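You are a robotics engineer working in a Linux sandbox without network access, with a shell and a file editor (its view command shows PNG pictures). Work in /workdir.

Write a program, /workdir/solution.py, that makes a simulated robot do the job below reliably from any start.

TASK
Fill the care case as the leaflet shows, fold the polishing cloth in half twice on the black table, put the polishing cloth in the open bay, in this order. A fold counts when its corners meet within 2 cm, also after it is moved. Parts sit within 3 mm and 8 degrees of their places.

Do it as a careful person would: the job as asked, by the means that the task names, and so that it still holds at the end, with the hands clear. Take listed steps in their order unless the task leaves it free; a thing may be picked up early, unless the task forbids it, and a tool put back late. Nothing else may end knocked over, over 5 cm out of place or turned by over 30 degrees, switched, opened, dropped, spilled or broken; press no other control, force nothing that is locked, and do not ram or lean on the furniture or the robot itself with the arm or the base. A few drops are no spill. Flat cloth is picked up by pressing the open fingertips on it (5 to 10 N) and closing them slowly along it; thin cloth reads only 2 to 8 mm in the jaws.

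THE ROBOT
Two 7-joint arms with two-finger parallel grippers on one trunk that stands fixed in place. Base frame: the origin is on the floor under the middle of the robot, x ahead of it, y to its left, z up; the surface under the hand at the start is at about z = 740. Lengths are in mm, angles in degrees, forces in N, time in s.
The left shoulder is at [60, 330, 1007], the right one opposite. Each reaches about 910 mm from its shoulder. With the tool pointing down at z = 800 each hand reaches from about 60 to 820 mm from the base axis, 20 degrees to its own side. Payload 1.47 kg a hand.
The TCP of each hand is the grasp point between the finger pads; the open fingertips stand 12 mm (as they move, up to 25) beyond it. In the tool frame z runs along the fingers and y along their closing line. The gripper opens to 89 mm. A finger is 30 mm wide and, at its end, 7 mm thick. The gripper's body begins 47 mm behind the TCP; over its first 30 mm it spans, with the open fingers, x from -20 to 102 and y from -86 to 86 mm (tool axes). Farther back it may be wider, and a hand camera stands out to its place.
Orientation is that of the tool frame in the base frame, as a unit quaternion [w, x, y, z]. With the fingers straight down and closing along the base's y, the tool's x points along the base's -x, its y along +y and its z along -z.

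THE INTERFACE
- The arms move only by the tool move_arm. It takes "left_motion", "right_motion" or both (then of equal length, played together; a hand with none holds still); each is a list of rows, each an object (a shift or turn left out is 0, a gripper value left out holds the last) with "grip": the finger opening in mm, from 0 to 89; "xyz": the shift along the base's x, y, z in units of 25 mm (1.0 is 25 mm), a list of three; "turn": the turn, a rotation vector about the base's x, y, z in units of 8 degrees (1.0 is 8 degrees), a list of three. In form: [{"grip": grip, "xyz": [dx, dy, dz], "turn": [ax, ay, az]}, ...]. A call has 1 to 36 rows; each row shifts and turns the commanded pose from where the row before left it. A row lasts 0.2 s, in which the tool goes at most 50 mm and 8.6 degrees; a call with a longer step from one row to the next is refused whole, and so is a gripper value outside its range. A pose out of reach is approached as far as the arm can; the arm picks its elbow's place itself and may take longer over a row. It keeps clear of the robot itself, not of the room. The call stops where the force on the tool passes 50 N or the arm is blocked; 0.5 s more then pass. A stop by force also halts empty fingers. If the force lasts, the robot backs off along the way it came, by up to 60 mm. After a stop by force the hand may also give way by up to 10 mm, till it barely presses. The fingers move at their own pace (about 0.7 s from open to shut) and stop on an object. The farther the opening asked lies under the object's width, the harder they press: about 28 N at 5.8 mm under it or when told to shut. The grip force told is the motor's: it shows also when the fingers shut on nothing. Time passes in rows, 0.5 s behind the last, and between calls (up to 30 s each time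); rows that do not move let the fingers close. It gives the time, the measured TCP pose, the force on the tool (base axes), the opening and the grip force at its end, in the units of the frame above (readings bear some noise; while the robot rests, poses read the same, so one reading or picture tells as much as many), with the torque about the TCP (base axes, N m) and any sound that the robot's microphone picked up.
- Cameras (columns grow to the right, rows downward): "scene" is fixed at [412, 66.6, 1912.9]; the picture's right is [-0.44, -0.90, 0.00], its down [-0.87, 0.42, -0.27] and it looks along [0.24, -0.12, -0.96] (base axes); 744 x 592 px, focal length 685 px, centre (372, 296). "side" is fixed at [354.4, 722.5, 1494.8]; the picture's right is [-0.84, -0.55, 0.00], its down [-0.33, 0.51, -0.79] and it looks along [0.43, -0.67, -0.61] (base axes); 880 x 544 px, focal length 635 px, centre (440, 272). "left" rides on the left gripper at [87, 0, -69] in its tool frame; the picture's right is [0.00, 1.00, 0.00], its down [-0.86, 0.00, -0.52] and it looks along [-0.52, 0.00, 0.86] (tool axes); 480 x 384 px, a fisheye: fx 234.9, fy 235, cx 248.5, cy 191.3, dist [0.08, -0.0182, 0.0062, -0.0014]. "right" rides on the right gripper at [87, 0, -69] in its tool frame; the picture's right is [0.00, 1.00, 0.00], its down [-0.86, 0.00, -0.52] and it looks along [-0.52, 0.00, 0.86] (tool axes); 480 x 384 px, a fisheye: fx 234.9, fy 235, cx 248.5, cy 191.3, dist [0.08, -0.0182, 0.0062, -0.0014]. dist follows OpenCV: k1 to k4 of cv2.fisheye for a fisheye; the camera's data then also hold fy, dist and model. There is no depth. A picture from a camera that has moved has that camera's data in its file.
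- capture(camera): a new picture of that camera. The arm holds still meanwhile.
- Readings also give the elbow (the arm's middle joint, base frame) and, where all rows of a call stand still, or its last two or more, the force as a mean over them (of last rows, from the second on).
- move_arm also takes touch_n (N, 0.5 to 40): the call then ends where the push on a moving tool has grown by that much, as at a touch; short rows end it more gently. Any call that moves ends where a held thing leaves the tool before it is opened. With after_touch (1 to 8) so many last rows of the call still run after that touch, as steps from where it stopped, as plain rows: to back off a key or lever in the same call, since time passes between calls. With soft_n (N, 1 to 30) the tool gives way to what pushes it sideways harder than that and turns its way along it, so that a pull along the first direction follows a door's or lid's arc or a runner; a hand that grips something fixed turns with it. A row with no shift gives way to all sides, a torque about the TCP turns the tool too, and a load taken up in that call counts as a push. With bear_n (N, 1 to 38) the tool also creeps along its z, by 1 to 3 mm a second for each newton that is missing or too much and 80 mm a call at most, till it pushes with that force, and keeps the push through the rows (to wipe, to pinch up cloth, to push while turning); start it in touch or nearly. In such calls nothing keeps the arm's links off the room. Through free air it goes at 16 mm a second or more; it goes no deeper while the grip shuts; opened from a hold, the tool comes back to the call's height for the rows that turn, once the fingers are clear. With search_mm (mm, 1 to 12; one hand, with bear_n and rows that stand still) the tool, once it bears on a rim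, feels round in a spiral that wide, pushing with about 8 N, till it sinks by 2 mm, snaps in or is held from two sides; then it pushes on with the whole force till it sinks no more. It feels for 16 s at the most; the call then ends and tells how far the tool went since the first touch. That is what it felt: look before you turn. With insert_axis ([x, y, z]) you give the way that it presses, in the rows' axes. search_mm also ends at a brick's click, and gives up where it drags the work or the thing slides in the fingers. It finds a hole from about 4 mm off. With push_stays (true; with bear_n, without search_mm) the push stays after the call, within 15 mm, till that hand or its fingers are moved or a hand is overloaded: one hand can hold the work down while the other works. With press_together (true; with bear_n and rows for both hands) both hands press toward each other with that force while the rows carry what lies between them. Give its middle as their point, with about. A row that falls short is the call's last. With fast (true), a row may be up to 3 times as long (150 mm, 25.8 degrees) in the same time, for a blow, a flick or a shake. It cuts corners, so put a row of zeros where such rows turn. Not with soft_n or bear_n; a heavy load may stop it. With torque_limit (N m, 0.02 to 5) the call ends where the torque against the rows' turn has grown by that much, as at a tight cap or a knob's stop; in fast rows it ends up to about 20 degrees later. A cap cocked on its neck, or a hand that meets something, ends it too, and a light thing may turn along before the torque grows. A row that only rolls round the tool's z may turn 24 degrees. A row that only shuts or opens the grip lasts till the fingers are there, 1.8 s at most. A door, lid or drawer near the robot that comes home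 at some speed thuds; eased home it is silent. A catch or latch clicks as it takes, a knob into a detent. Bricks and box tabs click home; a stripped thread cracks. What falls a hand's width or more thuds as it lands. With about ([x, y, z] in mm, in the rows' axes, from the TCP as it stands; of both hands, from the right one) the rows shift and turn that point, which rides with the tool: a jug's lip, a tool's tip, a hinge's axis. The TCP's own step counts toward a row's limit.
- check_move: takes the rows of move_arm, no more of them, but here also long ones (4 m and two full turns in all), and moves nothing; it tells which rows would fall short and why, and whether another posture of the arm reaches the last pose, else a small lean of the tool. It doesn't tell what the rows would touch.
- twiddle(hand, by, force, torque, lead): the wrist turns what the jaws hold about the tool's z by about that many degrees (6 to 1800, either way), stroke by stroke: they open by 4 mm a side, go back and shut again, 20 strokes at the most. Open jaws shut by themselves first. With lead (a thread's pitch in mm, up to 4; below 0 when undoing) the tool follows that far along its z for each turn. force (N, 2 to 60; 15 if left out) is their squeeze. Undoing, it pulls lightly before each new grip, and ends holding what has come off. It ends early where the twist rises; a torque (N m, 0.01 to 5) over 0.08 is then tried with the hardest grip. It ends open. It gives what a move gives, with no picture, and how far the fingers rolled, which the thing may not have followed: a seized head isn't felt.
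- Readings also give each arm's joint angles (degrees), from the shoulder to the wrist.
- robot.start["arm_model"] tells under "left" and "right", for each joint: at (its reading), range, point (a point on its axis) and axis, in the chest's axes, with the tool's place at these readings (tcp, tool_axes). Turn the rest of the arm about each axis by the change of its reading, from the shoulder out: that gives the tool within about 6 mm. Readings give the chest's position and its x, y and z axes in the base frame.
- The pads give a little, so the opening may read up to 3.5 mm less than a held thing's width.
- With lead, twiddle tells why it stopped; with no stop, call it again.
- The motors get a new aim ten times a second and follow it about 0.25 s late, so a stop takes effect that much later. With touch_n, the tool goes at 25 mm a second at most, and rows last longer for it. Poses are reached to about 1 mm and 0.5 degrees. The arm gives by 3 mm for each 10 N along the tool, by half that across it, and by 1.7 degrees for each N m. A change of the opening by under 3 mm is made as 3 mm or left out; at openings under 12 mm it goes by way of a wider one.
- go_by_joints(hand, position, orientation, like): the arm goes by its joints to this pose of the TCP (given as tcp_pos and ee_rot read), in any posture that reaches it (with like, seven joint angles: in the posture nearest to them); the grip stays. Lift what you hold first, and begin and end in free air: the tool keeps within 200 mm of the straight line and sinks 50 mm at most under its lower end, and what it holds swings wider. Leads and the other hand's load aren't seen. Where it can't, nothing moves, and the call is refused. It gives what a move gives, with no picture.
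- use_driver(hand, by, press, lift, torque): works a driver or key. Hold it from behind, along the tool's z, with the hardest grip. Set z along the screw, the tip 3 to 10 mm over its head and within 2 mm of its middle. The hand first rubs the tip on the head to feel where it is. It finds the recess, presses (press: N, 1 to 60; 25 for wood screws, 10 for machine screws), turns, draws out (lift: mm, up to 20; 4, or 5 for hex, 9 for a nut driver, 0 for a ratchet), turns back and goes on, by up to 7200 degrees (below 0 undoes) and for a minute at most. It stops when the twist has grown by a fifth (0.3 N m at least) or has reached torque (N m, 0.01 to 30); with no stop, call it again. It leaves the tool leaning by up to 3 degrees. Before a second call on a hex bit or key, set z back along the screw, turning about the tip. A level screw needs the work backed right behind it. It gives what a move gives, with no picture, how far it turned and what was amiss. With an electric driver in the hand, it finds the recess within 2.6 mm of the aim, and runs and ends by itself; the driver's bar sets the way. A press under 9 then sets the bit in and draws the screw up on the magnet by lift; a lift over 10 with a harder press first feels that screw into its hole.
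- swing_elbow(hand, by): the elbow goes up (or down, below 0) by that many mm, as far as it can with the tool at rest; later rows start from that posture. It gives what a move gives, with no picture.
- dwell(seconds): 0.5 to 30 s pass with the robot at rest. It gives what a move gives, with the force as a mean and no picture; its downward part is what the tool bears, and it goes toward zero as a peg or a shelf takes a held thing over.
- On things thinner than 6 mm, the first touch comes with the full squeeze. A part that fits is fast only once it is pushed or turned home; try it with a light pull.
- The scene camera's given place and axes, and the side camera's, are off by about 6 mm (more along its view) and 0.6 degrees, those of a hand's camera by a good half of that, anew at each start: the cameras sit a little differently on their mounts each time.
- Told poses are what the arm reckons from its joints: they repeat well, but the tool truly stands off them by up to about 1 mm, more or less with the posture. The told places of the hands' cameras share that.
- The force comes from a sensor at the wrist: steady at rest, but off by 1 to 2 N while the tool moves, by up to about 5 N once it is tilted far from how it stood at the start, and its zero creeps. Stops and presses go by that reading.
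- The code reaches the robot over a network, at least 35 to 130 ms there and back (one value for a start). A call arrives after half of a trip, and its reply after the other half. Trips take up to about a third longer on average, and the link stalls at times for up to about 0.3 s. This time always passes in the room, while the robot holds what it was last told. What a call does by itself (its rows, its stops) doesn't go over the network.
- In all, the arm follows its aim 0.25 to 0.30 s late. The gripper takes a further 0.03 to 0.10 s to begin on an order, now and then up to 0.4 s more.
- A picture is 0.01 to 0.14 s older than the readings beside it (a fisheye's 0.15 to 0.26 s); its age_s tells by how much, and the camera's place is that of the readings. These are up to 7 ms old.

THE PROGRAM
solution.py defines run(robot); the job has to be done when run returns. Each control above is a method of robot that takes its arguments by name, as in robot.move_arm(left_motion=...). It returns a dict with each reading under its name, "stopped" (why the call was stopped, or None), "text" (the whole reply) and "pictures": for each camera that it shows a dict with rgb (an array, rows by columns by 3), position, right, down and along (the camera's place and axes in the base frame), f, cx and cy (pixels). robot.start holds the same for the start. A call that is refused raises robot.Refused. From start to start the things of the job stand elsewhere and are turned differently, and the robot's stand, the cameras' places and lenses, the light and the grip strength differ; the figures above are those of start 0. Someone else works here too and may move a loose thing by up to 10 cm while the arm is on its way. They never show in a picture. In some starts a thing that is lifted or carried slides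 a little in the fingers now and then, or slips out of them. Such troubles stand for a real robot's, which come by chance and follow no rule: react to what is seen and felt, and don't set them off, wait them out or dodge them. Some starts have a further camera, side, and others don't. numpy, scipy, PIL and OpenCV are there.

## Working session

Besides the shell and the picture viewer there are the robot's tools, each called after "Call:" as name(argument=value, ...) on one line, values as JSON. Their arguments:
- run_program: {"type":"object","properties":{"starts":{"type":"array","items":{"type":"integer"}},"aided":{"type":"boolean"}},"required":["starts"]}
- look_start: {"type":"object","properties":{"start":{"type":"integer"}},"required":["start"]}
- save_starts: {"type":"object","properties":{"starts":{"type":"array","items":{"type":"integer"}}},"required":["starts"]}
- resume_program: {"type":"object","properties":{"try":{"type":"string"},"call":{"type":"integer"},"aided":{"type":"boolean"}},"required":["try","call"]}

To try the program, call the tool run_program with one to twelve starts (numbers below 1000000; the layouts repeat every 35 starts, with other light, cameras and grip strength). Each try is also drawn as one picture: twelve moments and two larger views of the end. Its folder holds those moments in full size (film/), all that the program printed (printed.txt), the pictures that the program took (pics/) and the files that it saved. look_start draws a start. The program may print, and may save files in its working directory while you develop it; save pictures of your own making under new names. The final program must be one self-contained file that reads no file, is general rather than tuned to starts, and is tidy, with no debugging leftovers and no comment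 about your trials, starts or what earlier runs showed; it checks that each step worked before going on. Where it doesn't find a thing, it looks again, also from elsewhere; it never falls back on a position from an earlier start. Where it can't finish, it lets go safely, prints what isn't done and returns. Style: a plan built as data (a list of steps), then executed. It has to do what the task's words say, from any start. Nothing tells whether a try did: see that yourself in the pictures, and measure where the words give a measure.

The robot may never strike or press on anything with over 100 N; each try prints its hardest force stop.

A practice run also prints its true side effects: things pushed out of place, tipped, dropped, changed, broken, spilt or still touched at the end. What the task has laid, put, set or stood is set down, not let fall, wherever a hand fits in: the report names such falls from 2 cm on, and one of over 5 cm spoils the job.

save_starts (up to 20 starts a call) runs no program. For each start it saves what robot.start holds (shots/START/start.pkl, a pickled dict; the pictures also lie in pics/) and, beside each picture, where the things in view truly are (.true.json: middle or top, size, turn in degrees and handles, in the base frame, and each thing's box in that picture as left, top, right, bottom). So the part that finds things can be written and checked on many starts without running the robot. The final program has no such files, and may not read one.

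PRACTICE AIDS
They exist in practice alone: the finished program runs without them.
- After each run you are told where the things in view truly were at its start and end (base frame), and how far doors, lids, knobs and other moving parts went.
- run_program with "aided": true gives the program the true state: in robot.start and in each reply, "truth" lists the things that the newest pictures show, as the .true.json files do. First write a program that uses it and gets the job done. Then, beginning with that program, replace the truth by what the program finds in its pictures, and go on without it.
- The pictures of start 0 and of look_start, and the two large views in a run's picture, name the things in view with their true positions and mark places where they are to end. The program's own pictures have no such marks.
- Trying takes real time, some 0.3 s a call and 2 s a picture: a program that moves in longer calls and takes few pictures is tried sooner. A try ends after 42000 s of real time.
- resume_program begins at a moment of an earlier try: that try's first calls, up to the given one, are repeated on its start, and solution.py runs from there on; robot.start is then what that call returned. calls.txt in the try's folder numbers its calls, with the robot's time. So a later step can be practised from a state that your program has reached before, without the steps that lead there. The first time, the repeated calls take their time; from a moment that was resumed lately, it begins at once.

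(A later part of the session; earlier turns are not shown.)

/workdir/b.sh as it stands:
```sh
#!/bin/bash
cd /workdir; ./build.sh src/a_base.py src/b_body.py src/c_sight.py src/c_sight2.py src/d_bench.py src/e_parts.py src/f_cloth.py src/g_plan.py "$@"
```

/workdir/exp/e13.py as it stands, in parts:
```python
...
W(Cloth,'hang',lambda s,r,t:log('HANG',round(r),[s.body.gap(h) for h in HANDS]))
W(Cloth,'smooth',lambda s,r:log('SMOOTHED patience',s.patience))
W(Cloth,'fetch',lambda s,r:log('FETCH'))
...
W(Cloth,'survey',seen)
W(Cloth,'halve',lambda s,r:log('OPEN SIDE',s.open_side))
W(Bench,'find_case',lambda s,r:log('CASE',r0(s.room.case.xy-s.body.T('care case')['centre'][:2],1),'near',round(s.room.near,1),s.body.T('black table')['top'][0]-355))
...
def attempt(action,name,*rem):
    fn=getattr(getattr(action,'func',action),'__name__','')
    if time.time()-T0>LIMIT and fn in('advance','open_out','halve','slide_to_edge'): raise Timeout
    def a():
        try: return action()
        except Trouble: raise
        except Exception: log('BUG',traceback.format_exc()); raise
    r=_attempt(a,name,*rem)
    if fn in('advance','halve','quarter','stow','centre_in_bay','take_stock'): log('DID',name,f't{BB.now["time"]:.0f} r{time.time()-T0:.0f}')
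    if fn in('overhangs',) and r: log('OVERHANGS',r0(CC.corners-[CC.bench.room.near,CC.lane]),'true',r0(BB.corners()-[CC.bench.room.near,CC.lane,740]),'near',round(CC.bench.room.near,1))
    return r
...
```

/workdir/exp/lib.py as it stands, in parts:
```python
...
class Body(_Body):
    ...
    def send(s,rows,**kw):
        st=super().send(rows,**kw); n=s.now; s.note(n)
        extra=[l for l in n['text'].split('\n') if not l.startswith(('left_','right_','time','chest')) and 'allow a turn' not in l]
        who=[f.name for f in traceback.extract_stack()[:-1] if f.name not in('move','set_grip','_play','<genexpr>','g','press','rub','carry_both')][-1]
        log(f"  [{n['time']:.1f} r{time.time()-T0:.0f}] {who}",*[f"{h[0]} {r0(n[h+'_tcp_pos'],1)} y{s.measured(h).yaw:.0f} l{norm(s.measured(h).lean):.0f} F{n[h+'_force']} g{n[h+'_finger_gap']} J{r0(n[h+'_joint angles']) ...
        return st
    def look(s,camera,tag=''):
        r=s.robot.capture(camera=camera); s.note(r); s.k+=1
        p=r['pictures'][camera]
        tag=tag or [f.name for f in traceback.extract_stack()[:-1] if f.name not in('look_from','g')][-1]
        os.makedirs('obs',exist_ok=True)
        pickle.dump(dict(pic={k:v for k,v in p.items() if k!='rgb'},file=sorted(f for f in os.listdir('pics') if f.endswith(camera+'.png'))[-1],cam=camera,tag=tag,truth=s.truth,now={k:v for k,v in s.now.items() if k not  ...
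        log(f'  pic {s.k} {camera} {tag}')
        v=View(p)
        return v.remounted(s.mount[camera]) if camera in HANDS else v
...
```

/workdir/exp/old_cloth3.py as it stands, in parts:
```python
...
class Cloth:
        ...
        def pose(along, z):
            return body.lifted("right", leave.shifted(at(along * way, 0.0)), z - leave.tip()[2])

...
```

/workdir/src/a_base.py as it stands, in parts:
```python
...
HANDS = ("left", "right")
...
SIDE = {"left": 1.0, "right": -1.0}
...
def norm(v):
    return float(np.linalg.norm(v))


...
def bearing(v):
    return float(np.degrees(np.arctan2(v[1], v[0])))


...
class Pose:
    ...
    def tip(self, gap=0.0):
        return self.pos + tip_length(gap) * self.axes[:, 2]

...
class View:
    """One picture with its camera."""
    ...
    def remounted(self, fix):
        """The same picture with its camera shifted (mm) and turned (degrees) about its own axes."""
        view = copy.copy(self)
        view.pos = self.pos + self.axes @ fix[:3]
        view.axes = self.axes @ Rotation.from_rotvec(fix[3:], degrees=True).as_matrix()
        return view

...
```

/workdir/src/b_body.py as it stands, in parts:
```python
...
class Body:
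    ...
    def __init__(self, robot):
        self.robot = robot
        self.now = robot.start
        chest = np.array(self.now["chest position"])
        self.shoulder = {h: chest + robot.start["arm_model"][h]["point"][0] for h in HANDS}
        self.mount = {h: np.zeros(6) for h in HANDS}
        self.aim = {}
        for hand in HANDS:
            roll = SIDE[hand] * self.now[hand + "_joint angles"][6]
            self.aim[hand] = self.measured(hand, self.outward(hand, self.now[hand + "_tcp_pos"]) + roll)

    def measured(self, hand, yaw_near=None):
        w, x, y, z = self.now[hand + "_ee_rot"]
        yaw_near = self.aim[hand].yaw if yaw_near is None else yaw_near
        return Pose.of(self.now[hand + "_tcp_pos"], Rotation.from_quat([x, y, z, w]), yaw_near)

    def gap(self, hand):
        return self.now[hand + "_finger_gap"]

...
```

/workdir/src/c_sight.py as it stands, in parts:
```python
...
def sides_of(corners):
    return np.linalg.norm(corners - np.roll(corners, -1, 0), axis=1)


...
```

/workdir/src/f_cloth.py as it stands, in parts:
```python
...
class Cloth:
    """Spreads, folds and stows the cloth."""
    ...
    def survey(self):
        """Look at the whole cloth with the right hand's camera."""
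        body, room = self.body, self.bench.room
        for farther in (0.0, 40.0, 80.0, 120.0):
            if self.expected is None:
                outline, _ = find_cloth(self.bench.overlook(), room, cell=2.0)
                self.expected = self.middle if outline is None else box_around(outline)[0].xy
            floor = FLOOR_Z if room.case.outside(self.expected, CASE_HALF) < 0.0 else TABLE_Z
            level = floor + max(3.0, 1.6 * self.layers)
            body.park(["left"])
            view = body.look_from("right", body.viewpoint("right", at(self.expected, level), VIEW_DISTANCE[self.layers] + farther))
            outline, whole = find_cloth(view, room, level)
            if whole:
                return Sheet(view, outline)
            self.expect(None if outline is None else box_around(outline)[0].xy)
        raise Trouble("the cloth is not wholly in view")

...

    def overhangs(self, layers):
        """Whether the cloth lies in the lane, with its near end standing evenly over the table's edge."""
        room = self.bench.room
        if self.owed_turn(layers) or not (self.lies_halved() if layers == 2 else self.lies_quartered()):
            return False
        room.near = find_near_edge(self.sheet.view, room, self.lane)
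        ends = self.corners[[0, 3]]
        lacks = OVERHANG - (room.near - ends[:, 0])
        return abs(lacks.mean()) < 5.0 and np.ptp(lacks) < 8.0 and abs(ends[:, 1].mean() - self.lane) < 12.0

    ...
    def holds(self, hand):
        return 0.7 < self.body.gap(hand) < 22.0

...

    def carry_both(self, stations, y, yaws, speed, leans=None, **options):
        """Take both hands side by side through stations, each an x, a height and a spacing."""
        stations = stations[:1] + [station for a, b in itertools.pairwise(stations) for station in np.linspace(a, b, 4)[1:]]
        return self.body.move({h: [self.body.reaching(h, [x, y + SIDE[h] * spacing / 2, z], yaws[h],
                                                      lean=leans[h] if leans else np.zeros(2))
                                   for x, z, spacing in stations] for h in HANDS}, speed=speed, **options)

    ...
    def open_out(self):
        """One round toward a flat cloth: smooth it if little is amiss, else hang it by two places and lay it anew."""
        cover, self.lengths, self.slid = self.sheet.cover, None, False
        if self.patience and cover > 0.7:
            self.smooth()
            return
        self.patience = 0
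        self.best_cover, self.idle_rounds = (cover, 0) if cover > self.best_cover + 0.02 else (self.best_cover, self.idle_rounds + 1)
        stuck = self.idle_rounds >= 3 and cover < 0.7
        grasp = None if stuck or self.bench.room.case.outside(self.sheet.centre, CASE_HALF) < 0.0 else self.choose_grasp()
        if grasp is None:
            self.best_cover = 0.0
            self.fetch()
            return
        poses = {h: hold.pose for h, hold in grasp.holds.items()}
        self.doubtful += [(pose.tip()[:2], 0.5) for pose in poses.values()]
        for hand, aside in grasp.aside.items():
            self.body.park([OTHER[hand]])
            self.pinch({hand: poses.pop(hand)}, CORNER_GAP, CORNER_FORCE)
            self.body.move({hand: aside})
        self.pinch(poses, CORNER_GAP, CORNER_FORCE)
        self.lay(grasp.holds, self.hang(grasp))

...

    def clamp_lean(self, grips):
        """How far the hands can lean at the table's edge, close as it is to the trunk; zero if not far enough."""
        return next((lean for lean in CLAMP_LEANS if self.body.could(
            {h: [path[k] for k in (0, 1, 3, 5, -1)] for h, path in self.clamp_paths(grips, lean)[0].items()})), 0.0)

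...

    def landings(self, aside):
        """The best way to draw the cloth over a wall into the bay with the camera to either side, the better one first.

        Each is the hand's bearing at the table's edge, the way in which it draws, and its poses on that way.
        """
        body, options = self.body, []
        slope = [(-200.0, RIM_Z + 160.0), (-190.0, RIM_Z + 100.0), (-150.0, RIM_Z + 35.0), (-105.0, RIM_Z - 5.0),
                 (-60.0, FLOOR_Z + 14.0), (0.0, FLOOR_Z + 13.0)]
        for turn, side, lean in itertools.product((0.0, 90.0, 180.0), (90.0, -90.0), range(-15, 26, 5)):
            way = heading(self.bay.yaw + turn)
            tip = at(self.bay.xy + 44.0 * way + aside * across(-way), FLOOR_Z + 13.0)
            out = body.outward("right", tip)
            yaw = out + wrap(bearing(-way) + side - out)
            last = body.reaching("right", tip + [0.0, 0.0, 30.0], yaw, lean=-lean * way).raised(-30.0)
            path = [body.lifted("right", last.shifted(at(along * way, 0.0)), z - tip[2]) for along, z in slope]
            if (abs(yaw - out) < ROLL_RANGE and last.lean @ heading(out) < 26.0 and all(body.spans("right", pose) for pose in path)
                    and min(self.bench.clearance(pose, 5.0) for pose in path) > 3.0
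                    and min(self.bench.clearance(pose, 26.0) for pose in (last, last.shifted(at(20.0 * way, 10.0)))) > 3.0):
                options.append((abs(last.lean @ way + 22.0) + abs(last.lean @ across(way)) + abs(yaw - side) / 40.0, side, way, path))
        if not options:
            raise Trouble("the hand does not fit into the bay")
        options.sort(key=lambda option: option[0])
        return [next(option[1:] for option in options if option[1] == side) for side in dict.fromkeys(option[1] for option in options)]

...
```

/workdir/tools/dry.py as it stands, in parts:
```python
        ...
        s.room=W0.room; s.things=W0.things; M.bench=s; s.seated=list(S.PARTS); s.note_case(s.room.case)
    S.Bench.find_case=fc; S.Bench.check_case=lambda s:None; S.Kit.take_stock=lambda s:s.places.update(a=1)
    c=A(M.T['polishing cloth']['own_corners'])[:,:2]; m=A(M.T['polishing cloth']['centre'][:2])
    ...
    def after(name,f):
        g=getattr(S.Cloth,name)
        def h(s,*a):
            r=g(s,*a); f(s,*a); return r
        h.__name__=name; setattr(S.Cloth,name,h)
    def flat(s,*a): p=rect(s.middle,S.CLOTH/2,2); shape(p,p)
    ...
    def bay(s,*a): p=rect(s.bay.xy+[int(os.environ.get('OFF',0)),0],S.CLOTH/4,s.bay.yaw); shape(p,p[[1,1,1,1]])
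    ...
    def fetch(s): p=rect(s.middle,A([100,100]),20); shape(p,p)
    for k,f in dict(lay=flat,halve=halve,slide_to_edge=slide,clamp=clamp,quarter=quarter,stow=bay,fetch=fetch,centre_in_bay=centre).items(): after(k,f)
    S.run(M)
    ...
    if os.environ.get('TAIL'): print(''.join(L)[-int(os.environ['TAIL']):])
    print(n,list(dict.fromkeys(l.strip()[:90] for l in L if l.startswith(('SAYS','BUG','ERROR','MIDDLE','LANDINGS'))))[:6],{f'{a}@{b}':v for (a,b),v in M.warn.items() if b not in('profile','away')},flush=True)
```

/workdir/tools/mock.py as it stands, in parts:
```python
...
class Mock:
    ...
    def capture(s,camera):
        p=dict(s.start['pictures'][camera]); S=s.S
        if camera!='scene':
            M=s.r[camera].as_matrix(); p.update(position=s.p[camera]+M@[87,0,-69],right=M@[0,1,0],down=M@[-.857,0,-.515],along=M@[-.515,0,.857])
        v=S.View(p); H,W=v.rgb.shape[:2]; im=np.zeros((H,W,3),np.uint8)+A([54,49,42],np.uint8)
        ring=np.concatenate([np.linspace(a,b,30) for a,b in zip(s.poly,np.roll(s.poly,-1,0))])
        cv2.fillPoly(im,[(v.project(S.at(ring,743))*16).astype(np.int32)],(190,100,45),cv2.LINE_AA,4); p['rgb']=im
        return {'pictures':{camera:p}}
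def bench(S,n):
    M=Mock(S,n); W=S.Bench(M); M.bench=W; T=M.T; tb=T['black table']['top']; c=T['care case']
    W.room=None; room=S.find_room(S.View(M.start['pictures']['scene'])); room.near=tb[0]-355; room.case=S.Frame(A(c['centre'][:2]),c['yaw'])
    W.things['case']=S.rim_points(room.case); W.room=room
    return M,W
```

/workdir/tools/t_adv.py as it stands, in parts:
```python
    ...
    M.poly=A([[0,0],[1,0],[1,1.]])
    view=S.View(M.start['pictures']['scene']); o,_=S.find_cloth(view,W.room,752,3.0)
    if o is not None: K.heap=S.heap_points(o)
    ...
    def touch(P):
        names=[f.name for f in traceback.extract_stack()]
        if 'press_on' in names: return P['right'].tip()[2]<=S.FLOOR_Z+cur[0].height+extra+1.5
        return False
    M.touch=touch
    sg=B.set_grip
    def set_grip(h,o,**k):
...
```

```bash
cd /workdir; cat > exp/e14.py <<'E'
# logging only; works without aid
import time, os, pickle, traceback
LOG=open('log.txt','w'); T0=time.time()
def log(*a): _print(*a,file=LOG,flush=True)
_print=print
def print(*a): log('SAYS',*a); _print(*a)
def r0(a,n=0): return np.round(np.asarray(a,float),n).astype(int if n==0 else float).tolist()
_Body=Body
class Body(_Body):
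    k=0; truth=[]
    def send(s,rows,**kw):
        st=super().send(rows,**kw); n=s.now
        extra=[l for l in n['text'].split('\n') if not l.startswith(('left_','right_','time','chest')) and 'allow a turn' not in l]
        who=[f.name for f in traceback.extract_stack()[:-1] if f.name not in('move','set_grip','_play','<genexpr>','g','press','rub','carry_both')][-1]
        log(f"  [{n['time']:.1f} r{time.time()-T0:.0f}] {who}",*[f"{h[0]} {r0(n[h+'_tcp_pos'],1)} y{s.measured(h).yaw:.0f} l{norm(s.measured(h).lean):.0f} F{n[h+'_force']} g{n[h+'_finger_gap']} J{r0(n[h+'_joint angles'])}".replace(', ',',') for h in rows],' '.join(extra)[:170])
        return st
    def look(s,camera,tag=''):
        r=s.robot.capture(camera=camera); s.k+=1
        p=r['pictures'][camera]
        tag=tag or [f.name for f in traceback.extract_stack()[:-1] if f.name not in('look_from','g')][-1]
        os.makedirs('obs',exist_ok=True)
        try:
            pickle.dump(dict(pic={k:v for k,v in p.items() if k!='rgb'},file=sorted(f for f in os.listdir('pics') if f.endswith(camera+'.png'))[-1],cam=camera,tag=tag,truth=r.get('truth',[]),now={k:v for k,v in s.now.items() if k not in('pictures','truth','text','arm_model')},mount=s.mount.get(camera),room=globals().get('CC') and CC.bench.room and dict(near=CC.bench.room.near,case=(CC.bench.room.case.xy,CC.bench.room.case.yaw))),open(f'obs/{s.k:03d}.pkl','wb'))
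        except Exception as e: log('  LOGERR',repr(e))
        log(f'  pic {s.k} {camera} {tag}')
        v=View(p)
        return v.remounted(s.mount[camera]) if camera in HANDS else v
def W(cls,name,after):
    f=getattr(cls,name)
    def g(s,*a,**k):
        r=f(s,*a,**k)
        try: after(s,r,*a)
        except Exception as e: log('  LOGERR',name,repr(e))
        return r
    g.__name__=name; setattr(cls,name,g)
def hs(g): return g and [f"{h[0]}:{r0(x.pose.tip()[:2])} c{x.cost}{'+' if x.way>0 else '-'} l{norm(x.pose.lean):.0f}" for h,x in g.holds.items()]+list(g.aside)
def pl(p): return f'{r0(p.pos,1)} tilt {p.tilt:.0f}'
W(Cloth,'choose_grasp',lambda s,r:log('CHOSE',hs(r)))
W(Cloth,'pinch',lambda s,r,p,*a:log('  PINCH',r0(a,1),[s.body.gap(h) for h in p]))
W(Cloth,'hang',lambda s,r,t:log('HANG',round(r),[s.body.gap(h) for h in HANDS]))
W(Cloth,'smooth',lambda s,r:log('SMOOTHED patience',s.patience))
W(Cloth,'fetch',lambda s,r:log('FETCH'))
W(Cloth,'rub',lambda s,r,g,st,f:f==3.0 and log('PULL',[r0(p.tip()[:2]-s.middle) for p in st[0][1].values()]))
W(Cloth,'clamp_lean',lambda s,r,g:log('LEAN',r,list(g)))
W(Cloth,'clamp',lambda s,r,c,e:log('CLAMP',r,{h:(r0(v),s.body.gap(h)) for h,v in c[r[0]].items()}))
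W(Cloth,'far_end',lambda s,r,*a:log('FAR',r0(r,1),r0(s.body.aim['right'].tip())))
W(Cloth,'landings',lambda s,r,*a:log('LANDINGS',[(a,r0(bearing(b)-s.bay.yaw),r0(c[-1].yaw),r0(c[-1].lean)) for a,b,c in r]))
W(Cloth,'slide_to_edge',lambda s,r,*a:log('SLID',a))
W(Cloth,'survey',lambda s,r:log('SEEN',s.layers,r0(sides_of(r.tips)),'whole',r0(sides_of(r.whole_tips)),'D',round(r.shear),round(r.cover,2),'pic',s.body.k,f"t{s.body.now['time']:.0f} r{time.time()-T0:.0f}"))
W(Cloth,'halve',lambda s,r:log('OPEN SIDE',s.open_side))
W(Bench,'find_case',lambda s,r:log('CASE',r0(s.room.case.xy,1),r0(s.room.case.yaw,1),'near',round(s.room.near,1)))
W(Kit,'measure',lambda s,r,h,p,*a:log('MEASURE',p.name,h,r,p in s.places and pl(s.places[p])))
W(Kit,'take',lambda s,r,t:log('TOOK',t.grip.part.name,t.hand,t.grip.pitch,t.into_case,s.body.gap(t.hand)))
W(Kit,'sink',lambda s,r,*a:log('SINK',round(r,1)))
W(Kit,'press_on',lambda s,r,spot,pose:log('PRESS',round(r,1),'lean',r0(norm(pose.lean))))
W(Kit,'shove',lambda s,r,h,p:log('SHOVE',h,p.name))
_attempt=attempt
def attempt(action,name,*rem):
    fn=getattr(getattr(action,'func',action),'__name__','')
    def a():
        try: return action()
        except Trouble: raise
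        except Exception: log('BUG',traceback.format_exc()); raise
    r=_attempt(a,name,*rem)
    if fn in('advance','halve','quarter','stow','centre_in_bay','take_stock'): log('DID',name,f't{BB.now["time"]:.0f} r{time.time()-T0:.0f}')
    if fn in('overhangs',) and r: log('OVERHANGS',r0(CC.corners-[CC.bench.room.near,CC.lane]),'near',round(CC.bench.room.near,1))
    return r
_cinit=Cloth.__init__
def cinit(s,bench):
    global CC,BB
    _cinit(s,bench); CC=s; BB=bench.body
Cloth.__init__=cinit
E
./b.sh exp/e14.py; cd tools; sed -i 's/for k,f in dict(lay/for k,f in dict(lay/' dry.py; TAIL=1500 timeout 400 python dry.py 0 3 2>&1 | tail -60
```

```text
OVERHANGS [[-22, 73], [291, 73], [291, -73], [-22, -73]] near 445.0
OVERHANGS [[-22, 73], [291, 73], [291, -73], [-22, -73]] near 445.0
LEAN 32 ['left', 'right']
LEAN 32 ['right']
CLAMP (0, 32) {'left': ([60, 90], 2.5), 'right': ([-60, -90], 2.5)}
FAR [[629.3, 73.5], [628.9, -72.1]] [475, -60, 883]
DID fold the cloth again t131 r4
SEEN 4 [153, 143, 153, 144] whole [153, 143, 153, 144] D 0 0.24 pic 8 t142 r5
SLID (4,)
SEEN 4 [152, 143, 153, 143] whole [152, 143, 153, 143] D 0 0.24 pic 9 t161 r5
SLID (4,)
SEEN 4 [151, 143, 152, 142] whole [151, 143, 152, 142] D 0 0.24 pic 10 t174 r6
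OVERHANGS [[-22, 72], [132, 72], [131, -72], [-22, -71]] near 445.0
OVERHANGS [[-22, 72], [132, 72], [131, -72], [-22, -71]] near 445.0
LANDINGS [(90.0, 0, 68, [19, -7]), (-90.0, 0, -112, [19, -7])]
LEAN 32 ['right']
LEAN 32 ['right']
CLAMP (0, 32) {'right': ([-36, 90], 2.5)}
DID put the cloth in the bay t199 r7
SEEN 4 [141, 153, 142, 152] whole [141, 153, 142, 152] D 1 0.23 pic 11 t204 r8
SAYS All done.

0 ['LANDINGS [(90.0, 0, 68, [19, -7]), (-90.0, 0, -112, [19, -7])]', 'SAYS All done.'] {'close@quarter': 1, 'close@unclamp': 1}
All done.
[566, 63] c0.0- l0', 'left']
  PINCH [44.0, 7.0] [2.5]
  PINCH [44.0, 7.0] [2.5]
HANG 263 [2.5, 2.5]
SEEN 1 [295, 316, 294, 317] whole [295, 316, 294, 317] D 0 1.01 pic 3 t66 r2
  PINCH [44.0, 10.0] [2.5, 2.5]
OPEN SIDE 1.0
DID fold the cloth t85 r3
SEEN 2 [144, 313, 144, 311] whole [144, 313, 144, 311] D 0 0.49 pic 4 t93 r3
SLID (2,)
SEEN 2 [312, 145, 312, 145] whole [312, 145, 312, 145] D 0 0.49 pic 5 t109 r3
SLID (2,)
SEEN 2 [311, 143, 312, 143] whole [311, 143, 312, 143] D 1 0.49 pic 6 t122 r4
OVERHANGS [[-22, 73], [291, 73], [291, -73], [-22, -73]] near 295.0
OVERHANGS [[-22, 73], [291, 73], [291, -73], [-22, -73]] near 295.0
LEAN 32 ['left', 'right']
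LEAN 32 ['right']
CLAMP (0, 32) {'left': ([136, 90], 2.5), 'right': ([16, -90], 2.5)}
FAR [[572.2, 148.8], [571.9, 3.1]] [400, 16, 883]
DID fold the cloth again t145 r5
SEEN 4 [153, 143, 153, 143] whole [153, 143, 153, 143] D 0 0.24 pic 8 t155 r6
SLID (4,)
SEEN 4 [153, 142, 153, 143] whole [153, 142, 153, 143] D 0 0.24 pic 9 t174 r7
SLID (4,)
SEEN 4 [151, 143, 151, 142] whole [151, 143, 151, 142] D -1 0.24 pic 10 t189 r7
OVERHANGS [[-22, 72], [132, 72], [131, -72], [-22, -71]] near 295.0
OVERHANGS [[-22, 72], [132, 72], [131, -72], [-22, -71]] near 295.0
LANDINGS [(90.0, 180, 88, [20, -1]), (-90.0, 180, -92, [20, -1])]
LEAN 32 ['right']
LEAN 32 ['right']
CLAMP (0, 32) {'right': ([39, 90], 2.5)}
DID put the cloth in the bay t213 r8
SEEN 4 [141, 153, 141, 152] whole [141, 153, 141, 152] D 0 0.23 pic 11 t218 r8
SAYS All done.

3 ['LANDINGS [(90.0, 180, 88, [20, -1]), (-90.0, 180, -92, [20, -1])]', 'SAYS All done.'] {'left roll@park': 175, 'close@clamp': 1, 'left stretch@clamp': 194, 'left stretch@quarter': 189, 'close@quarter': 1, 'close@unclamp': 1, 'close@park': 1}
```

Call:
run_program(starts=[205,206,207,208,209,210,211,212,213,214,215,216], aided=false)

```text
start 205: the program ran to its end; ended at 1273 s after 586 calls; force stops 0; side effects: none; picture: runs/026_start205/film.png
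truly, at the start (base frame, mm): care case middle [574.0, -408.0, 760.0], turned 21.0 degrees; groove wash bottle middle [698.0, 319.0, 789.0], turned -176.0 degrees; stylus drops vial middle [508.0, 279.0, 770.0], turned 149.0 degrees; bubble level middle [655.0, 121.0, 756.0], turned -92.0 degrees; singles adapter middle [503.0, 416.0, 759.0], turned 111.0 degrees; tip putty pot middle [414.0, 0.0, 760.0], turned -63.0 degrees; groove brush middle [462.0, 148.0, 759.0], turned 17.0 degrees; polishing cloth middle [559.0, -13.0, 762.0], its own corners [[566.0, 125.0, 748.0], [548.0, -14.0, 741.0], [645.0, -53.0, 741.0], [503.0, 15.0, 748.0]], 20% lying open; black table top [700.0, -70.0, 740.0], turned -90.0 degrees; open bay top [596.0, -465.0, 748.0], turned 21.0 degrees
truly, at the end (base frame, mm): care case middle [574.0, -409.0, 760.0], turned 21.0 degrees; groove wash bottle middle [461.0, -314.0, 797.0], turned 113.0 degrees; stylus drops vial middle [475.0, -376.0, 778.0], turned 5.0 degrees; bubble level middle [527.0, -288.0, 764.0], turned 152.0 degrees; singles adapter middle [592.0, -262.0, 767.0], turned 71.0 degrees; tip putty pot middle [623.0, -319.0, 768.0], turned -100.0 degrees; groove brush middle [550.0, -348.0, 767.0], turned 21.0 degrees; polishing cloth middle [604.0, -471.0, 756.0], its own corners [[552.0, -556.0, 756.0], [555.0, -555.0, 757.0], [551.0, -555.0, 751.0], [550.0, -556.0, 755.0]], 25% lying open; black table top [700.0, -70.0, 740.0], turned -90.0 degrees; open bay top [596.0, -465.0, 748.0], turned 21.0 degrees
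seat the singles adapter: stopped in row 9 (left hand): the held thing left the tool; the commanded pose is now the measured one
seat the singles adapter: the fingers closed without the singles adapter
seat the singles adapter: stopped in row 1 (left hand): the held thing left the tool; the commanded pose is now the measured one
seat the singles adapter: the fingers closed without the singles adapter
All done.

start 206: the program ran to its end; ended at 999 s after 485 calls; force stops 0; side effects: none; picture: runs/026_start206/film.png
truly, at the start (base frame, mm): care case middle [632.0, -393.0, 760.0], turned 153.0 degrees; groove wash bottle middle [508.0, 139.0, 789.0], turned 90.0 degrees; stylus drops vial middle [702.0, -60.0, 770.0], turned -84.0 degrees; bubble level middle [653.0, 209.0, 756.0], turned -126.0 degrees; singles adapter middle [500.0, 333.0, 759.0], turned 95.0 degrees; tip putty pot middle [451.0, 169.0, 760.0], turned -33.0 degrees; groove brush middle [693.0, 453.0, 759.0], turned -144.0 degrees; polishing cloth middle [600.0, 5.0, 756.0], its own corners [[579.0, 116.0, 741.0], [599.0, 19.0, 741.0], [704.0, -102.0, 741.0], [492.0, -45.0, 741.0]], 30% lying open; black table top [750.0, -70.0, 740.0], turned -90.0 degrees; open bay top [660.0, -339.0, 748.0], turned 153.0 degrees
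truly, at the end (base frame, mm): care case middle [632.0, -393.0, 760.0], turned 153.0 degrees; groove wash bottle middle [635.0, -541.0, 797.0], turned 34.0 degrees; stylus drops vial middle [673.0, -488.0, 778.0], turned -129.0 degrees; bubble level middle [573.0, -508.0, 764.0], turned 90.0 degrees; singles adapter middle [511.0, -476.0, 767.0], turned -14.0 degrees; tip putty pot middle [533.0, -416.0, 768.0], turned -90.0 degrees; groove brush middle [603.0, -452.0, 767.0], turned 153.0 degrees; polishing cloth middle [664.0, -340.0, 754.0], its own corners [[621.0, -247.0, 753.0], [622.0, -248.0, 755.0], [625.0, -250.0, 756.0], [621.0, -247.0, 749.0]], 25% lying open; black table top [750.0, -70.0, 740.0], turned -90.0 degrees; open bay top [660.0, -339.0, 748.0], turned 153.0 degrees
seat the singles adapter: stopped in row 4 (right hand): the held thing left the tool; the commanded pose is now the measured one
seat the groove brush: stopped in row 4 (right hand): the held thing left the tool; the commanded pose is now the measured one
All done.

start 207: the program ran to its end; ended at 885 s after 422 calls; force stops 0; side effects: none; picture: runs/026_start207/film.png
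truly, at the start (base frame, mm): care case middle [673.0, -401.0, 760.0], turned 47.0 degrees; groove wash bottle middle [639.0, 471.0, 789.0], turned -52.0 degrees; stylus drops vial middle [586.0, 247.0, 770.0], turned 56.0 degrees; bubble level middle [753.0, 70.0, 756.0], turned -14.0 degrees; singles adapter middle [485.0, 278.0, 759.0], turned 180.0 degrees; tip putty pot middle [462.0, 349.0, 760.0], turned 30.0 degrees; groove brush middle [754.0, 161.0, 759.0], turned -123.0 degrees; polishing cloth middle [565.0, -15.0, 758.0], its own corners [[554.0, 99.0, 741.0], [553.0, 1.0, 741.0], [660.0, -135.0, 744.0], [485.0, 0.0, 741.0]], 27% lying open; black table top [750.0, -20.0, 740.0], turned -90.0 degrees; open bay top [717.0, -443.0, 748.0], turned 47.0 degrees
truly, at the end (base frame, mm): care case middle [671.0, -400.0, 760.0], turned 47.0 degrees; groove wash bottle middle [528.0, -362.0, 797.0], turned -122.0 degrees; stylus drops vial middle [568.0, -414.0, 778.0], turned 119.0 degrees; bubble level middle [577.0, -312.0, 764.0], turned 79.0 degrees; singles adapter middle [623.0, -260.0, 767.0], turned -178.0 degrees; tip putty pot middle [676.0, -298.0, 768.0], turned -57.0 degrees; groove brush middle [624.0, -356.0, 767.0], turned -133.0 degrees; polishing cloth middle [755.0, -382.0, 770.0], its own corners [[662.0, -388.0, 751.0], [656.0, -392.0, 754.0], [659.0, -390.0, 756.0], [666.0, -389.0, 749.0]], 23% lying open; black table top [750.0, -20.0, 740.0], turned -90.0 degrees; open bay top [716.0, -442.0, 748.0], turned 47.0 degrees
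put the cloth in the bay: an arm fell short of its aim
slide the folded cloth to the edge: the folded cloth is out of reach
slide the folded cloth to the edge: the folded cloth is out of reach
slide the folded cloth to the edge: the folded cloth is out of reach
slide the folded cloth to the edge: the folded cloth is out of reach
slide the folded cloth to the edge: the folded cloth is out of reach
slide the folded cloth to the edge: the folded cloth is out of reach
slide the folded cloth to the edge: the folded cloth is out of reach
slide the folded cloth to the edge: the folded cloth is out of reach
slide the folded cloth to the edge: the folded cloth is out of reach
slide the folded cloth to the edge: the folded cloth is out of reach
slide the folded cloth to the edge: the folded cloth is out of reach
slide the folded cloth to the edge: the folded cloth is out of reach
Not done: slide the folded cloth to the edge; put the cloth in the bay; draw the cloth off the bay's walls

start 208: the program ran to its end; ended at 1023 s after 471 calls; force stops 0; side effects: none; picture: runs/026_start208/film.png
truly, at the start (base frame, mm): care case middle [603.0, -344.0, 760.0], turned -175.0 degrees; groove wash bottle middle [428.0, 98.0, 789.0], turned 164.0 degrees; stylus drops vial middle [770.0, 294.0, 770.0], turned -2.0 degrees; bubble level middle [693.0, 171.0, 756.0], turned 174.0 degrees; singles adapter middle [536.0, 245.0, 759.0], turned -44.0 degrees; tip putty pot middle [686.0, 94.0, 760.0], turned -7.0 degrees; groove brush middle [558.0, 342.0, 759.0], turned -61.0 degrees; polishing cloth middle [521.0, -25.0, 761.0], its own corners [[487.0, 93.0, 741.0], [518.0, -21.0, 741.0], [643.0, -72.0, 741.0], [436.0, -45.0, 741.0]], 24% lying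 open; black table top [700.0, -70.0, 740.0], turned -90.0 degrees; open bay top [598.0, -283.0, 748.0], turned -175.0 degrees
truly, at the end (base frame, mm): care case middle [603.0, -343.0, 760.0], turned -175.0 degrees; groove wash bottle middle [686.0, -466.0, 797.0], turned 109.0 degrees; stylus drops vial middle [689.0, -402.0, 778.0], turned -74.0 degrees; bubble level middle [616.0, -473.0, 764.0], turned 77.0 degrees; singles adapter middle [546.0, -480.0, 767.0], turned 172.0 degrees; tip putty pot middle [533.0, -416.0, 768.0], turned 61.0 degrees; groove brush middle [610.0, -409.0, 767.0], turned 5.0 degrees; polishing cloth middle [601.0, -284.0, 754.0], its own corners [[522.0, -225.0, 756.0], [519.0, -228.0, 749.0], [516.0, -229.0, 750.0], [519.0, -225.0, 755.0]], 25% lying open; black table top [700.0, -70.0, 740.0], turned -90.0 degrees; open bay top [598.0, -283.0, 748.0], turned -175.0 degrees
All done.

start 209: the program ran to its end; ended at 817 s after 372 calls; force stops 0; side effects: none; picture: runs/026_start209/film.png
truly, at the start (base frame, mm): care case middle [657.0, -374.0, 760.0], turned 146.0 degrees; groove wash bottle middle [832.0, 431.0, 789.0], turned 126.0 degrees; stylus drops vial middle [532.0, 385.0, 770.0], turned 112.0 degrees; bubble level middle [797.0, 34.0, 756.0], turned -145.0 degrees; singles adapter middle [706.0, 234.0, 759.0], turned -146.0 degrees; tip putty pot middle [494.0, 122.0, 760.0], turned 77.0 degrees; groove brush middle [555.0, 239.0, 759.0], turned 157.0 degrees; polishing cloth middle [647.0, 14.0, 760.0], its own corners [[623.0, 128.0, 741.0], [639.0, 21.0, 741.0], [758.0, -75.0, 750.0], [559.0, 18.0, 741.0]], 26% lying open; black table top [800.0, -70.0, 740.0], turned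 -90.0 degrees; open bay top [692.0, -324.0, 748.0], turned 146.0 degrees
truly, at the end (base frame, mm): care case middle [657.0, -374.0, 760.0], turned 146.0 degrees; groove wash bottle middle [641.0, -521.0, 797.0], turned -35.0 degrees; stylus drops vial middle [686.0, -474.0, 778.0], turned 40.0 degrees; bubble level middle [584.0, -482.0, 764.0], turned 83.0 degrees; singles adapter middle [527.0, -441.0, 767.0], turned 130.0 degrees; tip putty pot middle [556.0, -383.0, 768.0], turned 29.0 degrees; groove brush middle [620.0, -428.0, 767.0], turned 145.0 degrees; polishing cloth middle [692.0, -317.0, 756.0], its own corners [[656.0, -225.0, 752.0], [655.0, -226.0, 756.0], [659.0, -223.0, 757.0], [658.0, -226.0, 749.0]], 23% lying open; black table top [800.0, -70.0, 740.0], turned -90.0 degrees; open bay top [692.0, -324.0, 748.0], turned 146.0 degrees
spread the cloth: the fingers closed without the cloth
All done.

start 210: the program ran to its end; ended at 1476 s after 712 calls; force stops 0; side effects: none; picture: runs/026_start210/film.png
truly, at the start (base frame, mm): care case middle [758.0, -396.0, 760.0], turned 158.0 degrees; groove wash bottle middle [469.0, 211.0, 789.0], turned 116.0 degrees; stylus drops vial middle [594.0, 289.0, 770.0], turned -48.0 degrees; bubble level middle [817.0, 415.0, 756.0], turned 175.0 degrees; singles adapter middle [726.0, 257.0, 759.0], turned -72.0 degrees; tip putty pot middle [594.0, 40.0, 760.0], turned -169.0 degrees; groove brush middle [570.0, 207.0, 759.0], turned 5.0 degrees; polishing cloth middle [684.0, 67.0, 761.0], its own corners [[615.0, 151.0, 741.0], [677.0, 60.0, 741.0], [824.0, 16.0, 746.0], [610.0, 63.0, 743.0]], 24% lying open; black table top [800.0, -70.0, 740.0], turned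 -90.0 degrees; open bay top [781.0, -339.0, 748.0], turned 158.0 degrees
truly, at the end (base frame, mm): care case middle [759.0, -395.0, 760.0], turned 159.0 degrees; groove wash bottle middle [778.0, -542.0, 797.0], turned -117.0 degrees; stylus drops vial middle [594.0, 289.0, 770.0], turned -48.0 degrees; bubble level middle [817.0, 415.0, 756.0], turned 175.0 degrees; singles adapter middle [726.0, 257.0, 759.0], turned -72.0 degrees; tip putty pot middle [594.0, 40.0, 760.0], turned -169.0 degrees; groove brush middle [570.0, 207.0, 759.0], turned 5.0 degrees; polishing cloth middle [684.0, 67.0, 761.0], its own corners [[615.0, 151.0, 741.0], [677.0, 60.0, 741.0], [824.0, 16.0, 746.0], [610.0, 63.0, 743.0]], 24% lying open; black table top [800.0, -70.0, 740.0], turned -90.0 degrees; open bay top [781.0, -338.0, 748.0], turned 159.0 degrees
seat the wash bottle: stopped in row 5 (right hand): the held thing left the tool; the commanded pose is now the measured one
Not done: seat the wash bottle; seat the drops vial; seat the bubble level; seat the singles adapter; seat the putty pot; seat the groove brush; spread the cloth; fold the cloth; slide the halved cloth to the edge; fold the cloth again; slide the folded cloth to the edge; put the cloth in the bay; draw the cloth off the bay's walls

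start 211: the program ran to its end; ended at 858 s after 405 calls; force stops 0; side effects: none; picture: runs/026_start211/film.png
truly, at the start (base frame, mm): care case middle [668.0, -293.0, 760.0], turned 107.0 degrees; groove wash bottle middle [569.0, 278.0, 789.0], turned 128.0 degrees; stylus drops vial middle [530.0, 510.0, 770.0], turned -6.0 degrees; bubble level middle [627.0, 426.0, 756.0], turned 90.0 degrees; singles adapter middle [445.0, 291.0, 759.0], turned -22.0 degrees; tip putty pot middle [752.0, 194.0, 760.0], turned 25.0 degrees; groove brush middle [443.0, 471.0, 759.0], turned -10.0 degrees; polishing cloth middle [600.0, 55.0, 756.0], its own corners [[579.0, 166.0, 741.0], [599.0, 69.0, 741.0], [704.0, -52.0, 741.0], [492.0, 5.0, 741.0]], 30% lying open; black table top [750.0, -20.0, 740.0], turned -90.0 degrees; open bay top [727.0, -275.0, 748.0], turned 107.0 degrees
truly, at the end (base frame, mm): care case middle [666.0, -295.0, 760.0], turned 108.0 degrees; groove wash bottle middle [564.0, -401.0, 797.0], turned 134.0 degrees; stylus drops vial middle [627.0, -391.0, 778.0], turned -98.0 degrees; bubble level middle [543.0, -335.0, 764.0], turned -110.0 degrees; singles adapter middle [521.0, -267.0, 767.0], turned 38.0 degrees; tip putty pot middle [580.0, -240.0, 768.0], turned -1.0 degrees; groove brush middle [603.0, -314.0, 767.0], turned 108.0 degrees; polishing cloth middle [721.0, -270.0, 752.0], its own corners [[771.0, -183.0, 754.0], [771.0, -180.0, 749.0], [771.0, -179.0, 751.0], [770.0, -183.0, 752.0]], 27% lying open; black table top [750.0, -20.0, 740.0], turned -90.0 degrees; open bay top [724.0, -276.0, 748.0], turned 108.0 degrees
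seat the bubble level: stopped in row 9 (left hand): the held thing left the tool; the commanded pose is now the measured one
All done.

start 212: the program ran to its end; ended at 888 s after 424 calls; force stops 0; side effects: none; picture: runs/026_start212/film.png
truly, at the start (base frame, mm): care case middle [714.0, -365.0, 760.0], turned 110.0 degrees; groove wash bottle middle [781.0, 114.0, 789.0], turned -48.0 degrees; stylus drops vial middle [549.0, 260.0, 770.0], turned -32.0 degrees; bubble level middle [491.0, 469.0, 756.0], turned 128.0 degrees; singles adapter middle [684.0, 526.0, 759.0], turned -71.0 degrees; tip putty pot middle [563.0, 169.0, 760.0], turned -47.0 degrees; groove brush middle [603.0, 342.0, 759.0], turned -25.0 degrees; polishing cloth middle [689.0, 132.0, 758.0], its own corners [[656.0, 253.0, 741.0], [688.0, 152.0, 741.0], [794.0, 42.0, 741.0], [600.0, 96.0, 742.0]], 27% lying open; black table top [800.0, 30.0, 740.0], turned -90.0 degrees; open bay top [771.0, -344.0, 748.0], turned 110.0 degrees
truly, at the end (base frame, mm): care case middle [714.0, -365.0, 760.0], turned 110.0 degrees; groove wash bottle middle [616.0, -474.0, 797.0], turned -106.0 degrees; stylus drops vial middle [679.0, -462.0, 778.0], turned -88.0 degrees; bubble level middle [592.0, -408.0, 764.0], turned 68.0 degrees; singles adapter middle [569.0, -342.0, 767.0], turned -144.0 degrees; tip putty pot middle [626.0, -312.0, 768.0], turned -59.0 degrees; groove brush middle [652.0, -387.0, 767.0], turned -70.0 degrees; polishing cloth middle [775.0, -331.0, 756.0], its own corners [[686.0, -294.0, 751.0], [678.0, -299.0, 753.0], [681.0, -298.0, 757.0], [687.0, -295.0, 749.0]], 25% lying open; black table top [800.0, 30.0, 740.0], turned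 -90.0 degrees; open bay top [771.0, -344.0, 748.0], turned 110.0 degrees
All done.

start 213: the program ran to its end; ended at 893 s after 448 calls; force stops 0; side effects: none; picture: runs/026_start213/film.png
truly, at the start (base frame, mm): care case middle [523.0, -183.0, 760.0], turned -2.0 degrees; groove wash bottle middle [438.0, 592.0, 789.0], turned -61.0 degrees; stylus drops vial middle [383.0, 299.0, 770.0], turned -146.0 degrees; bubble level middle [541.0, 310.0, 756.0], turned -108.0 degrees; singles adapter middle [751.0, 386.0, 759.0], turned 17.0 degrees; tip putty pot middle [669.0, 585.0, 760.0], turned -111.0 degrees; groove brush middle [492.0, 412.0, 759.0], turned 31.0 degrees; polishing cloth middle [500.0, 155.0, 756.0], its own corners [[479.0, 266.0, 741.0], [499.0, 169.0, 741.0], [604.0, 48.0, 741.0], [392.0, 105.0, 741.0]], 30% lying open; black table top [650.0, 80.0, 740.0], turned -90.0 degrees; open bay top [521.0, -244.0, 748.0], turned -2.0 degrees; care kit leaflet middle [801.0, 107.0, 873.0], turned -101.0 degrees
truly, at the end (base frame, mm): care case middle [523.0, -183.0, 760.0], turned -2.0 degrees; groove wash bottle middle [458.0, -51.0, 797.0], turned -128.0 degrees; stylus drops vial middle [445.0, -115.0, 778.0], turned -103.0 degrees; bubble level middle [527.0, -53.0, 764.0], turned -66.0 degrees; singles adapter middle [598.0, -55.0, 767.0], turned -29.0 degrees; tip putty pot middle [604.0, -119.0, 768.0], turned 127.0 degrees; groove brush middle [526.0, -117.0, 767.0], turned -2.0 degrees; polishing cloth middle [526.0, -244.0, 754.0], its own corners [[454.0, -176.0, 751.0], [446.0, -175.0, 753.0], [454.0, -179.0, 757.0], [456.0, -177.0, 749.0]], 25% lying open; black table top [650.0, 80.0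, 740.0], turned -90.0 degrees; open bay top [521.0, -244.0, 748.0], turned -2.0 degrees
seat the singles adapter: stopped in row 5 (left hand): the held thing left the tool; the commanded pose is now the measured one
All done.

start 214: the program ran to its end; ended at 864 s after 394 calls; force stops 0; side effects: none; picture: runs/026_start214/film.png
truly, at the start (base frame, mm): care case middle [553.0, -411.0, 760.0], turned 54.0 degrees; groove wash bottle middle [396.0, 152.0, 789.0], turned 54.0 degrees; stylus drops vial middle [419.0, 318.0, 770.0], turned -127.0 degrees; bubble level middle [356.0, -14.0, 756.0], turned 114.0 degrees; singles adapter middle [640.0, 108.0, 759.0], turned -142.0 degrees; tip putty pot middle [377.0, 381.0, 760.0], turned 174.0 degrees; groove brush middle [574.0, 203.0, 759.0], turned -36.0 degrees; polishing cloth middle [500.0, 5.0, 756.0], its own corners [[479.0, 116.0, 741.0], [499.0, 19.0, 741.0], [604.0, -102.0, 741.0], [392.0, -45.0, 741.0]], 30% lying open; black table top [650.0, -70.0, 740.0], turned -90.0 degrees; open bay top [603.0, -447.0, 748.0], turned 54.0 degrees
truly, at the end (base frame, mm): care case middle [553.0, -411.0, 760.0], turned 54.0 degrees; groove wash bottle middle [407.0, -393.0, 797.0], turned 3.0 degrees; stylus drops vial middle [453.0, -438.0, 778.0], turned -137.0 degrees; bubble level middle [448.0, -336.0, 764.0], turned 48.0 degrees; singles adapter middle [489.0, -279.0, 767.0], turned 158.0 degrees; tip putty pot middle [546.0, -309.0, 768.0], turned 110.0 degrees; groove brush middle [500.0, -373.0, 767.0], turned 54.0 degrees; polishing cloth middle [595.0, -435.0, 756.0], its own corners [[499.0, -461.0, 754.0], [502.0, -464.0, 749.0], [500.0, -465.0, 751.0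], [501.0, -464.0, 752.0]], 25% lying open; black table top [650.0, -70.0, 740.0], turned -90.0 degrees; open bay top [603.0, -447.0, 748.0], turned 54.0 degrees
seat the singles adapter: stopped in row 14 (right hand): the held thing left the tool; the commanded pose is now the measured one
All done.

start 215: the program ran to its end; ended at 1053 s after 523 calls; force stops 0; side effects: none; picture: runs/026_start215/film.png
truly, at the start (base frame, mm): care case middle [571.0, -311.0, 760.0], turned 137.0 degrees; groove wash bottle middle [638.0, 171.0, 789.0], turned 99.0 degrees; stylus drops vial middle [344.0, 491.0, 770.0], turned -151.0 degrees; bubble level middle [444.0, 398.0, 756.0], turned 68.0 degrees; singles adapter middle [665.0, 494.0, 759.0], turned 24.0 degrees; tip putty pot middle [346.0, 214.0, 760.0], turned 104.0 degrees; groove brush middle [396.0, 131.0, 759.0], turned 177.0 degrees; polishing cloth middle [463.0, 67.0, 757.0], its own corners [[458.0, 170.0, 741.0], [449.0, 70.0, 741.0], [534.0, -6.0, 746.0], [389.0, 94.0, 741.0]], 25% lying open; black table top [650.0, 30.0, 740.0], turned -90.0 degrees; open bay top [612.0, -267.0, 748.0], turned 137.0 degrees
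truly, at the end (base frame, mm): care case middle [571.0, -311.0, 760.0], turned 137.0 degrees; groove wash bottle middle [533.0, -454.0, 797.0], turned 11.0 degrees; stylus drops vial middle [585.0, -414.0, 778.0], turned 82.0 degrees; bubble level middle [483.0, -406.0, 764.0], turned 20.0 degrees; singles adapter middle [432.0, -358.0, 767.0], turned -10.0 degrees; tip putty pot middle [470.0, -306.0, 768.0], turned 38.0 degrees; groove brush middle [527.0, -359.0, 767.0], turned 137.0 degrees; polishing cloth middle [612.0, -269.0, 752.0], its own corners [[618.0, -168.0, 751.0], [604.0, -163.0, 758.0], [610.0, -168.0, 757.0], [618.0, -169.0, 749.0]], 26% lying open; black table top [650.0, 30.0, 740.0], turned -90.0 degrees; open bay top [613.0, -267.0, 748.0], turned 137.0 degrees
All done.

start 216: the program ran to its end; ended at 750 s after 332 calls; force stops 0; side effects: none; picture: runs/026_start216/film.png
truly, at the start (base frame, mm): care case middle [561.0, -441.0, 760.0], turned -163.0 degrees; groove wash bottle middle [439.0, 283.0, 789.0], turned -110.0 degrees; stylus drops vial middle [728.0, 19.0, 770.0], turned 132.0 degrees; bubble level middle [391.0, 193.0, 756.0], turned 0.0 degrees; singles adapter middle [631.0, 353.0, 759.0], turned -158.0 degrees; tip putty pot middle [408.0, 89.0, 760.0], turned -75.0 degrees; groove brush middle [641.0, 201.0, 759.0], turned -72.0 degrees; polishing cloth middle [547.0, -52.0, 757.0], its own corners [[515.0, 60.0, 741.0], [537.0, -28.0, 741.0], [657.0, -147.0, 741.0], [467.0, -79.0, 741.0]], 26% lying open; black table top [700.0, -70.0, 740.0], turned -90.0 degrees; open bay top [543.0, -383.0, 748.0], turned -163.0 degrees
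truly, at the end (base frame, mm): care case middle [561.0, -441.0, 760.0], turned -163.0 degrees; groove wash bottle middle [667.0, -545.0, 797.0], turned 178.0 degrees; stylus drops vial middle [658.0, -481.0, 778.0], turned 179.0 degrees; bubble level middle [600.0, -566.0, 764.0], turned -113.0 degrees; singles adapter middle [534.0, -586.0, 767.0], turned 151.0 degrees; tip putty pot middle [507.0, -528.0, 768.0], turned -151.0 degrees; groove brush middle [581.0, -504.0, 767.0], turned 17.0 degrees; polishing cloth middle [542.0, -374.0, 752.0], its own corners [[449.0, -331.0, 752.0], [450.0, -333.0, 755.0], [450.0, -332.0, 757.0], [450.0, -332.0, 749.0]], 26% lying open; black table top [700.0, -70.0, 740.0], turned -90.0 degrees; open bay top [543.0, -383.0, 748.0], turned -163.0 degrees
All done.
```

```bash
cd /workdir; for n in 205 206 207 208 209 210 211 212 213 214 215 216; do echo "$n: $(grep -h '^PRESS' runs/026_start$n/log.txt | awk '{printf "%s/%s ",$2,$4}' | cut -c1-330) | $(tail -3 runs/026_start$n/log.txt | grep -o ' r[0-9]*\]' | tail -1)"; done
```

```text
205: 0.7/8 0.2/16 0.5/16 1.0/8 0.3/0 0.1/0 -0.4/0  |  r5671]
206: -0.5/0 -0.2/0 -0.2/24 -0.2/0 -0.4/0 -0.3/0 -0.2/0  |  r3921]
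207: 0.2/0 -0.2/24 12.1/30 0.1/30 -0.2/16 -0.1/24 -0.2/0 -0.1/0  |  r3351]
208: -0.1/0 0.1/0 -0.1/24 -0.1/16 -0.1/16 0.1/0 -0.1/0  |  r4771]
209: 0.1/0 0.0/0 0.1/30 0.0/0 -0.1/0 -0.1/16 0.1/16  |  r3244]
210: 3.3/16 3.0/16 3.3/16 3.4/16 3.2/16 3.4/16 3.2/16 3.4/16 3.4/16 3.6/16 3.4/16 3.6/16 3.4/16 3.5/16 3.5/16 3.3/16 3.5/16 3.5/16 3.3/16 3.5/16 3.3/16 3.6/16 3.4/16 3.3/16 3.4/16 3.6/16 3.6/16 3.6/16 3.5/16 3.3/16 3.2/16 3.6/16 3.4/16 3.5/16 3.5/16 3.6/16 3.7/16 3.5/16 3.5/16 3.5/16 3.3/16 3.5/16 3.5/16 3.6/16 3.3/16 3.3/16 3.6/16 3 |  r4209]
211: -0.1/24 -0.3/0 -0.4/24 -0.2/16 -0.2/0 0.0/0 -0.1/0  |  r3330]
212: 0.3/0 0.4/16 0.1/16 0.3/0 0.5/8 1.2/0 1.0/0  |  r3464]
213: -0.1/0 0.0/16 -0.1/24 0.3/8 0.5/8 0.4/8 0.4/8  |  r3447]
214: 0.1/0 -0.1/24 0.2/16 0.2/0 0.2/0 0.0/0 0.1/0  |  r3399]
215: 0.2/16 0.1/0 0.0/16 -0.1/0 0.1/0 17.4/0 6.6/0 19.2/0 4.5/0 20.4/0 1.2/0 0.2/0 0.0/0  |  r4233]
216: -1.7/16 -1.3/16 -1.6/16 -1.4/0 -0.6/0 -1.2/24 -0.7/24  |  r3031]
```

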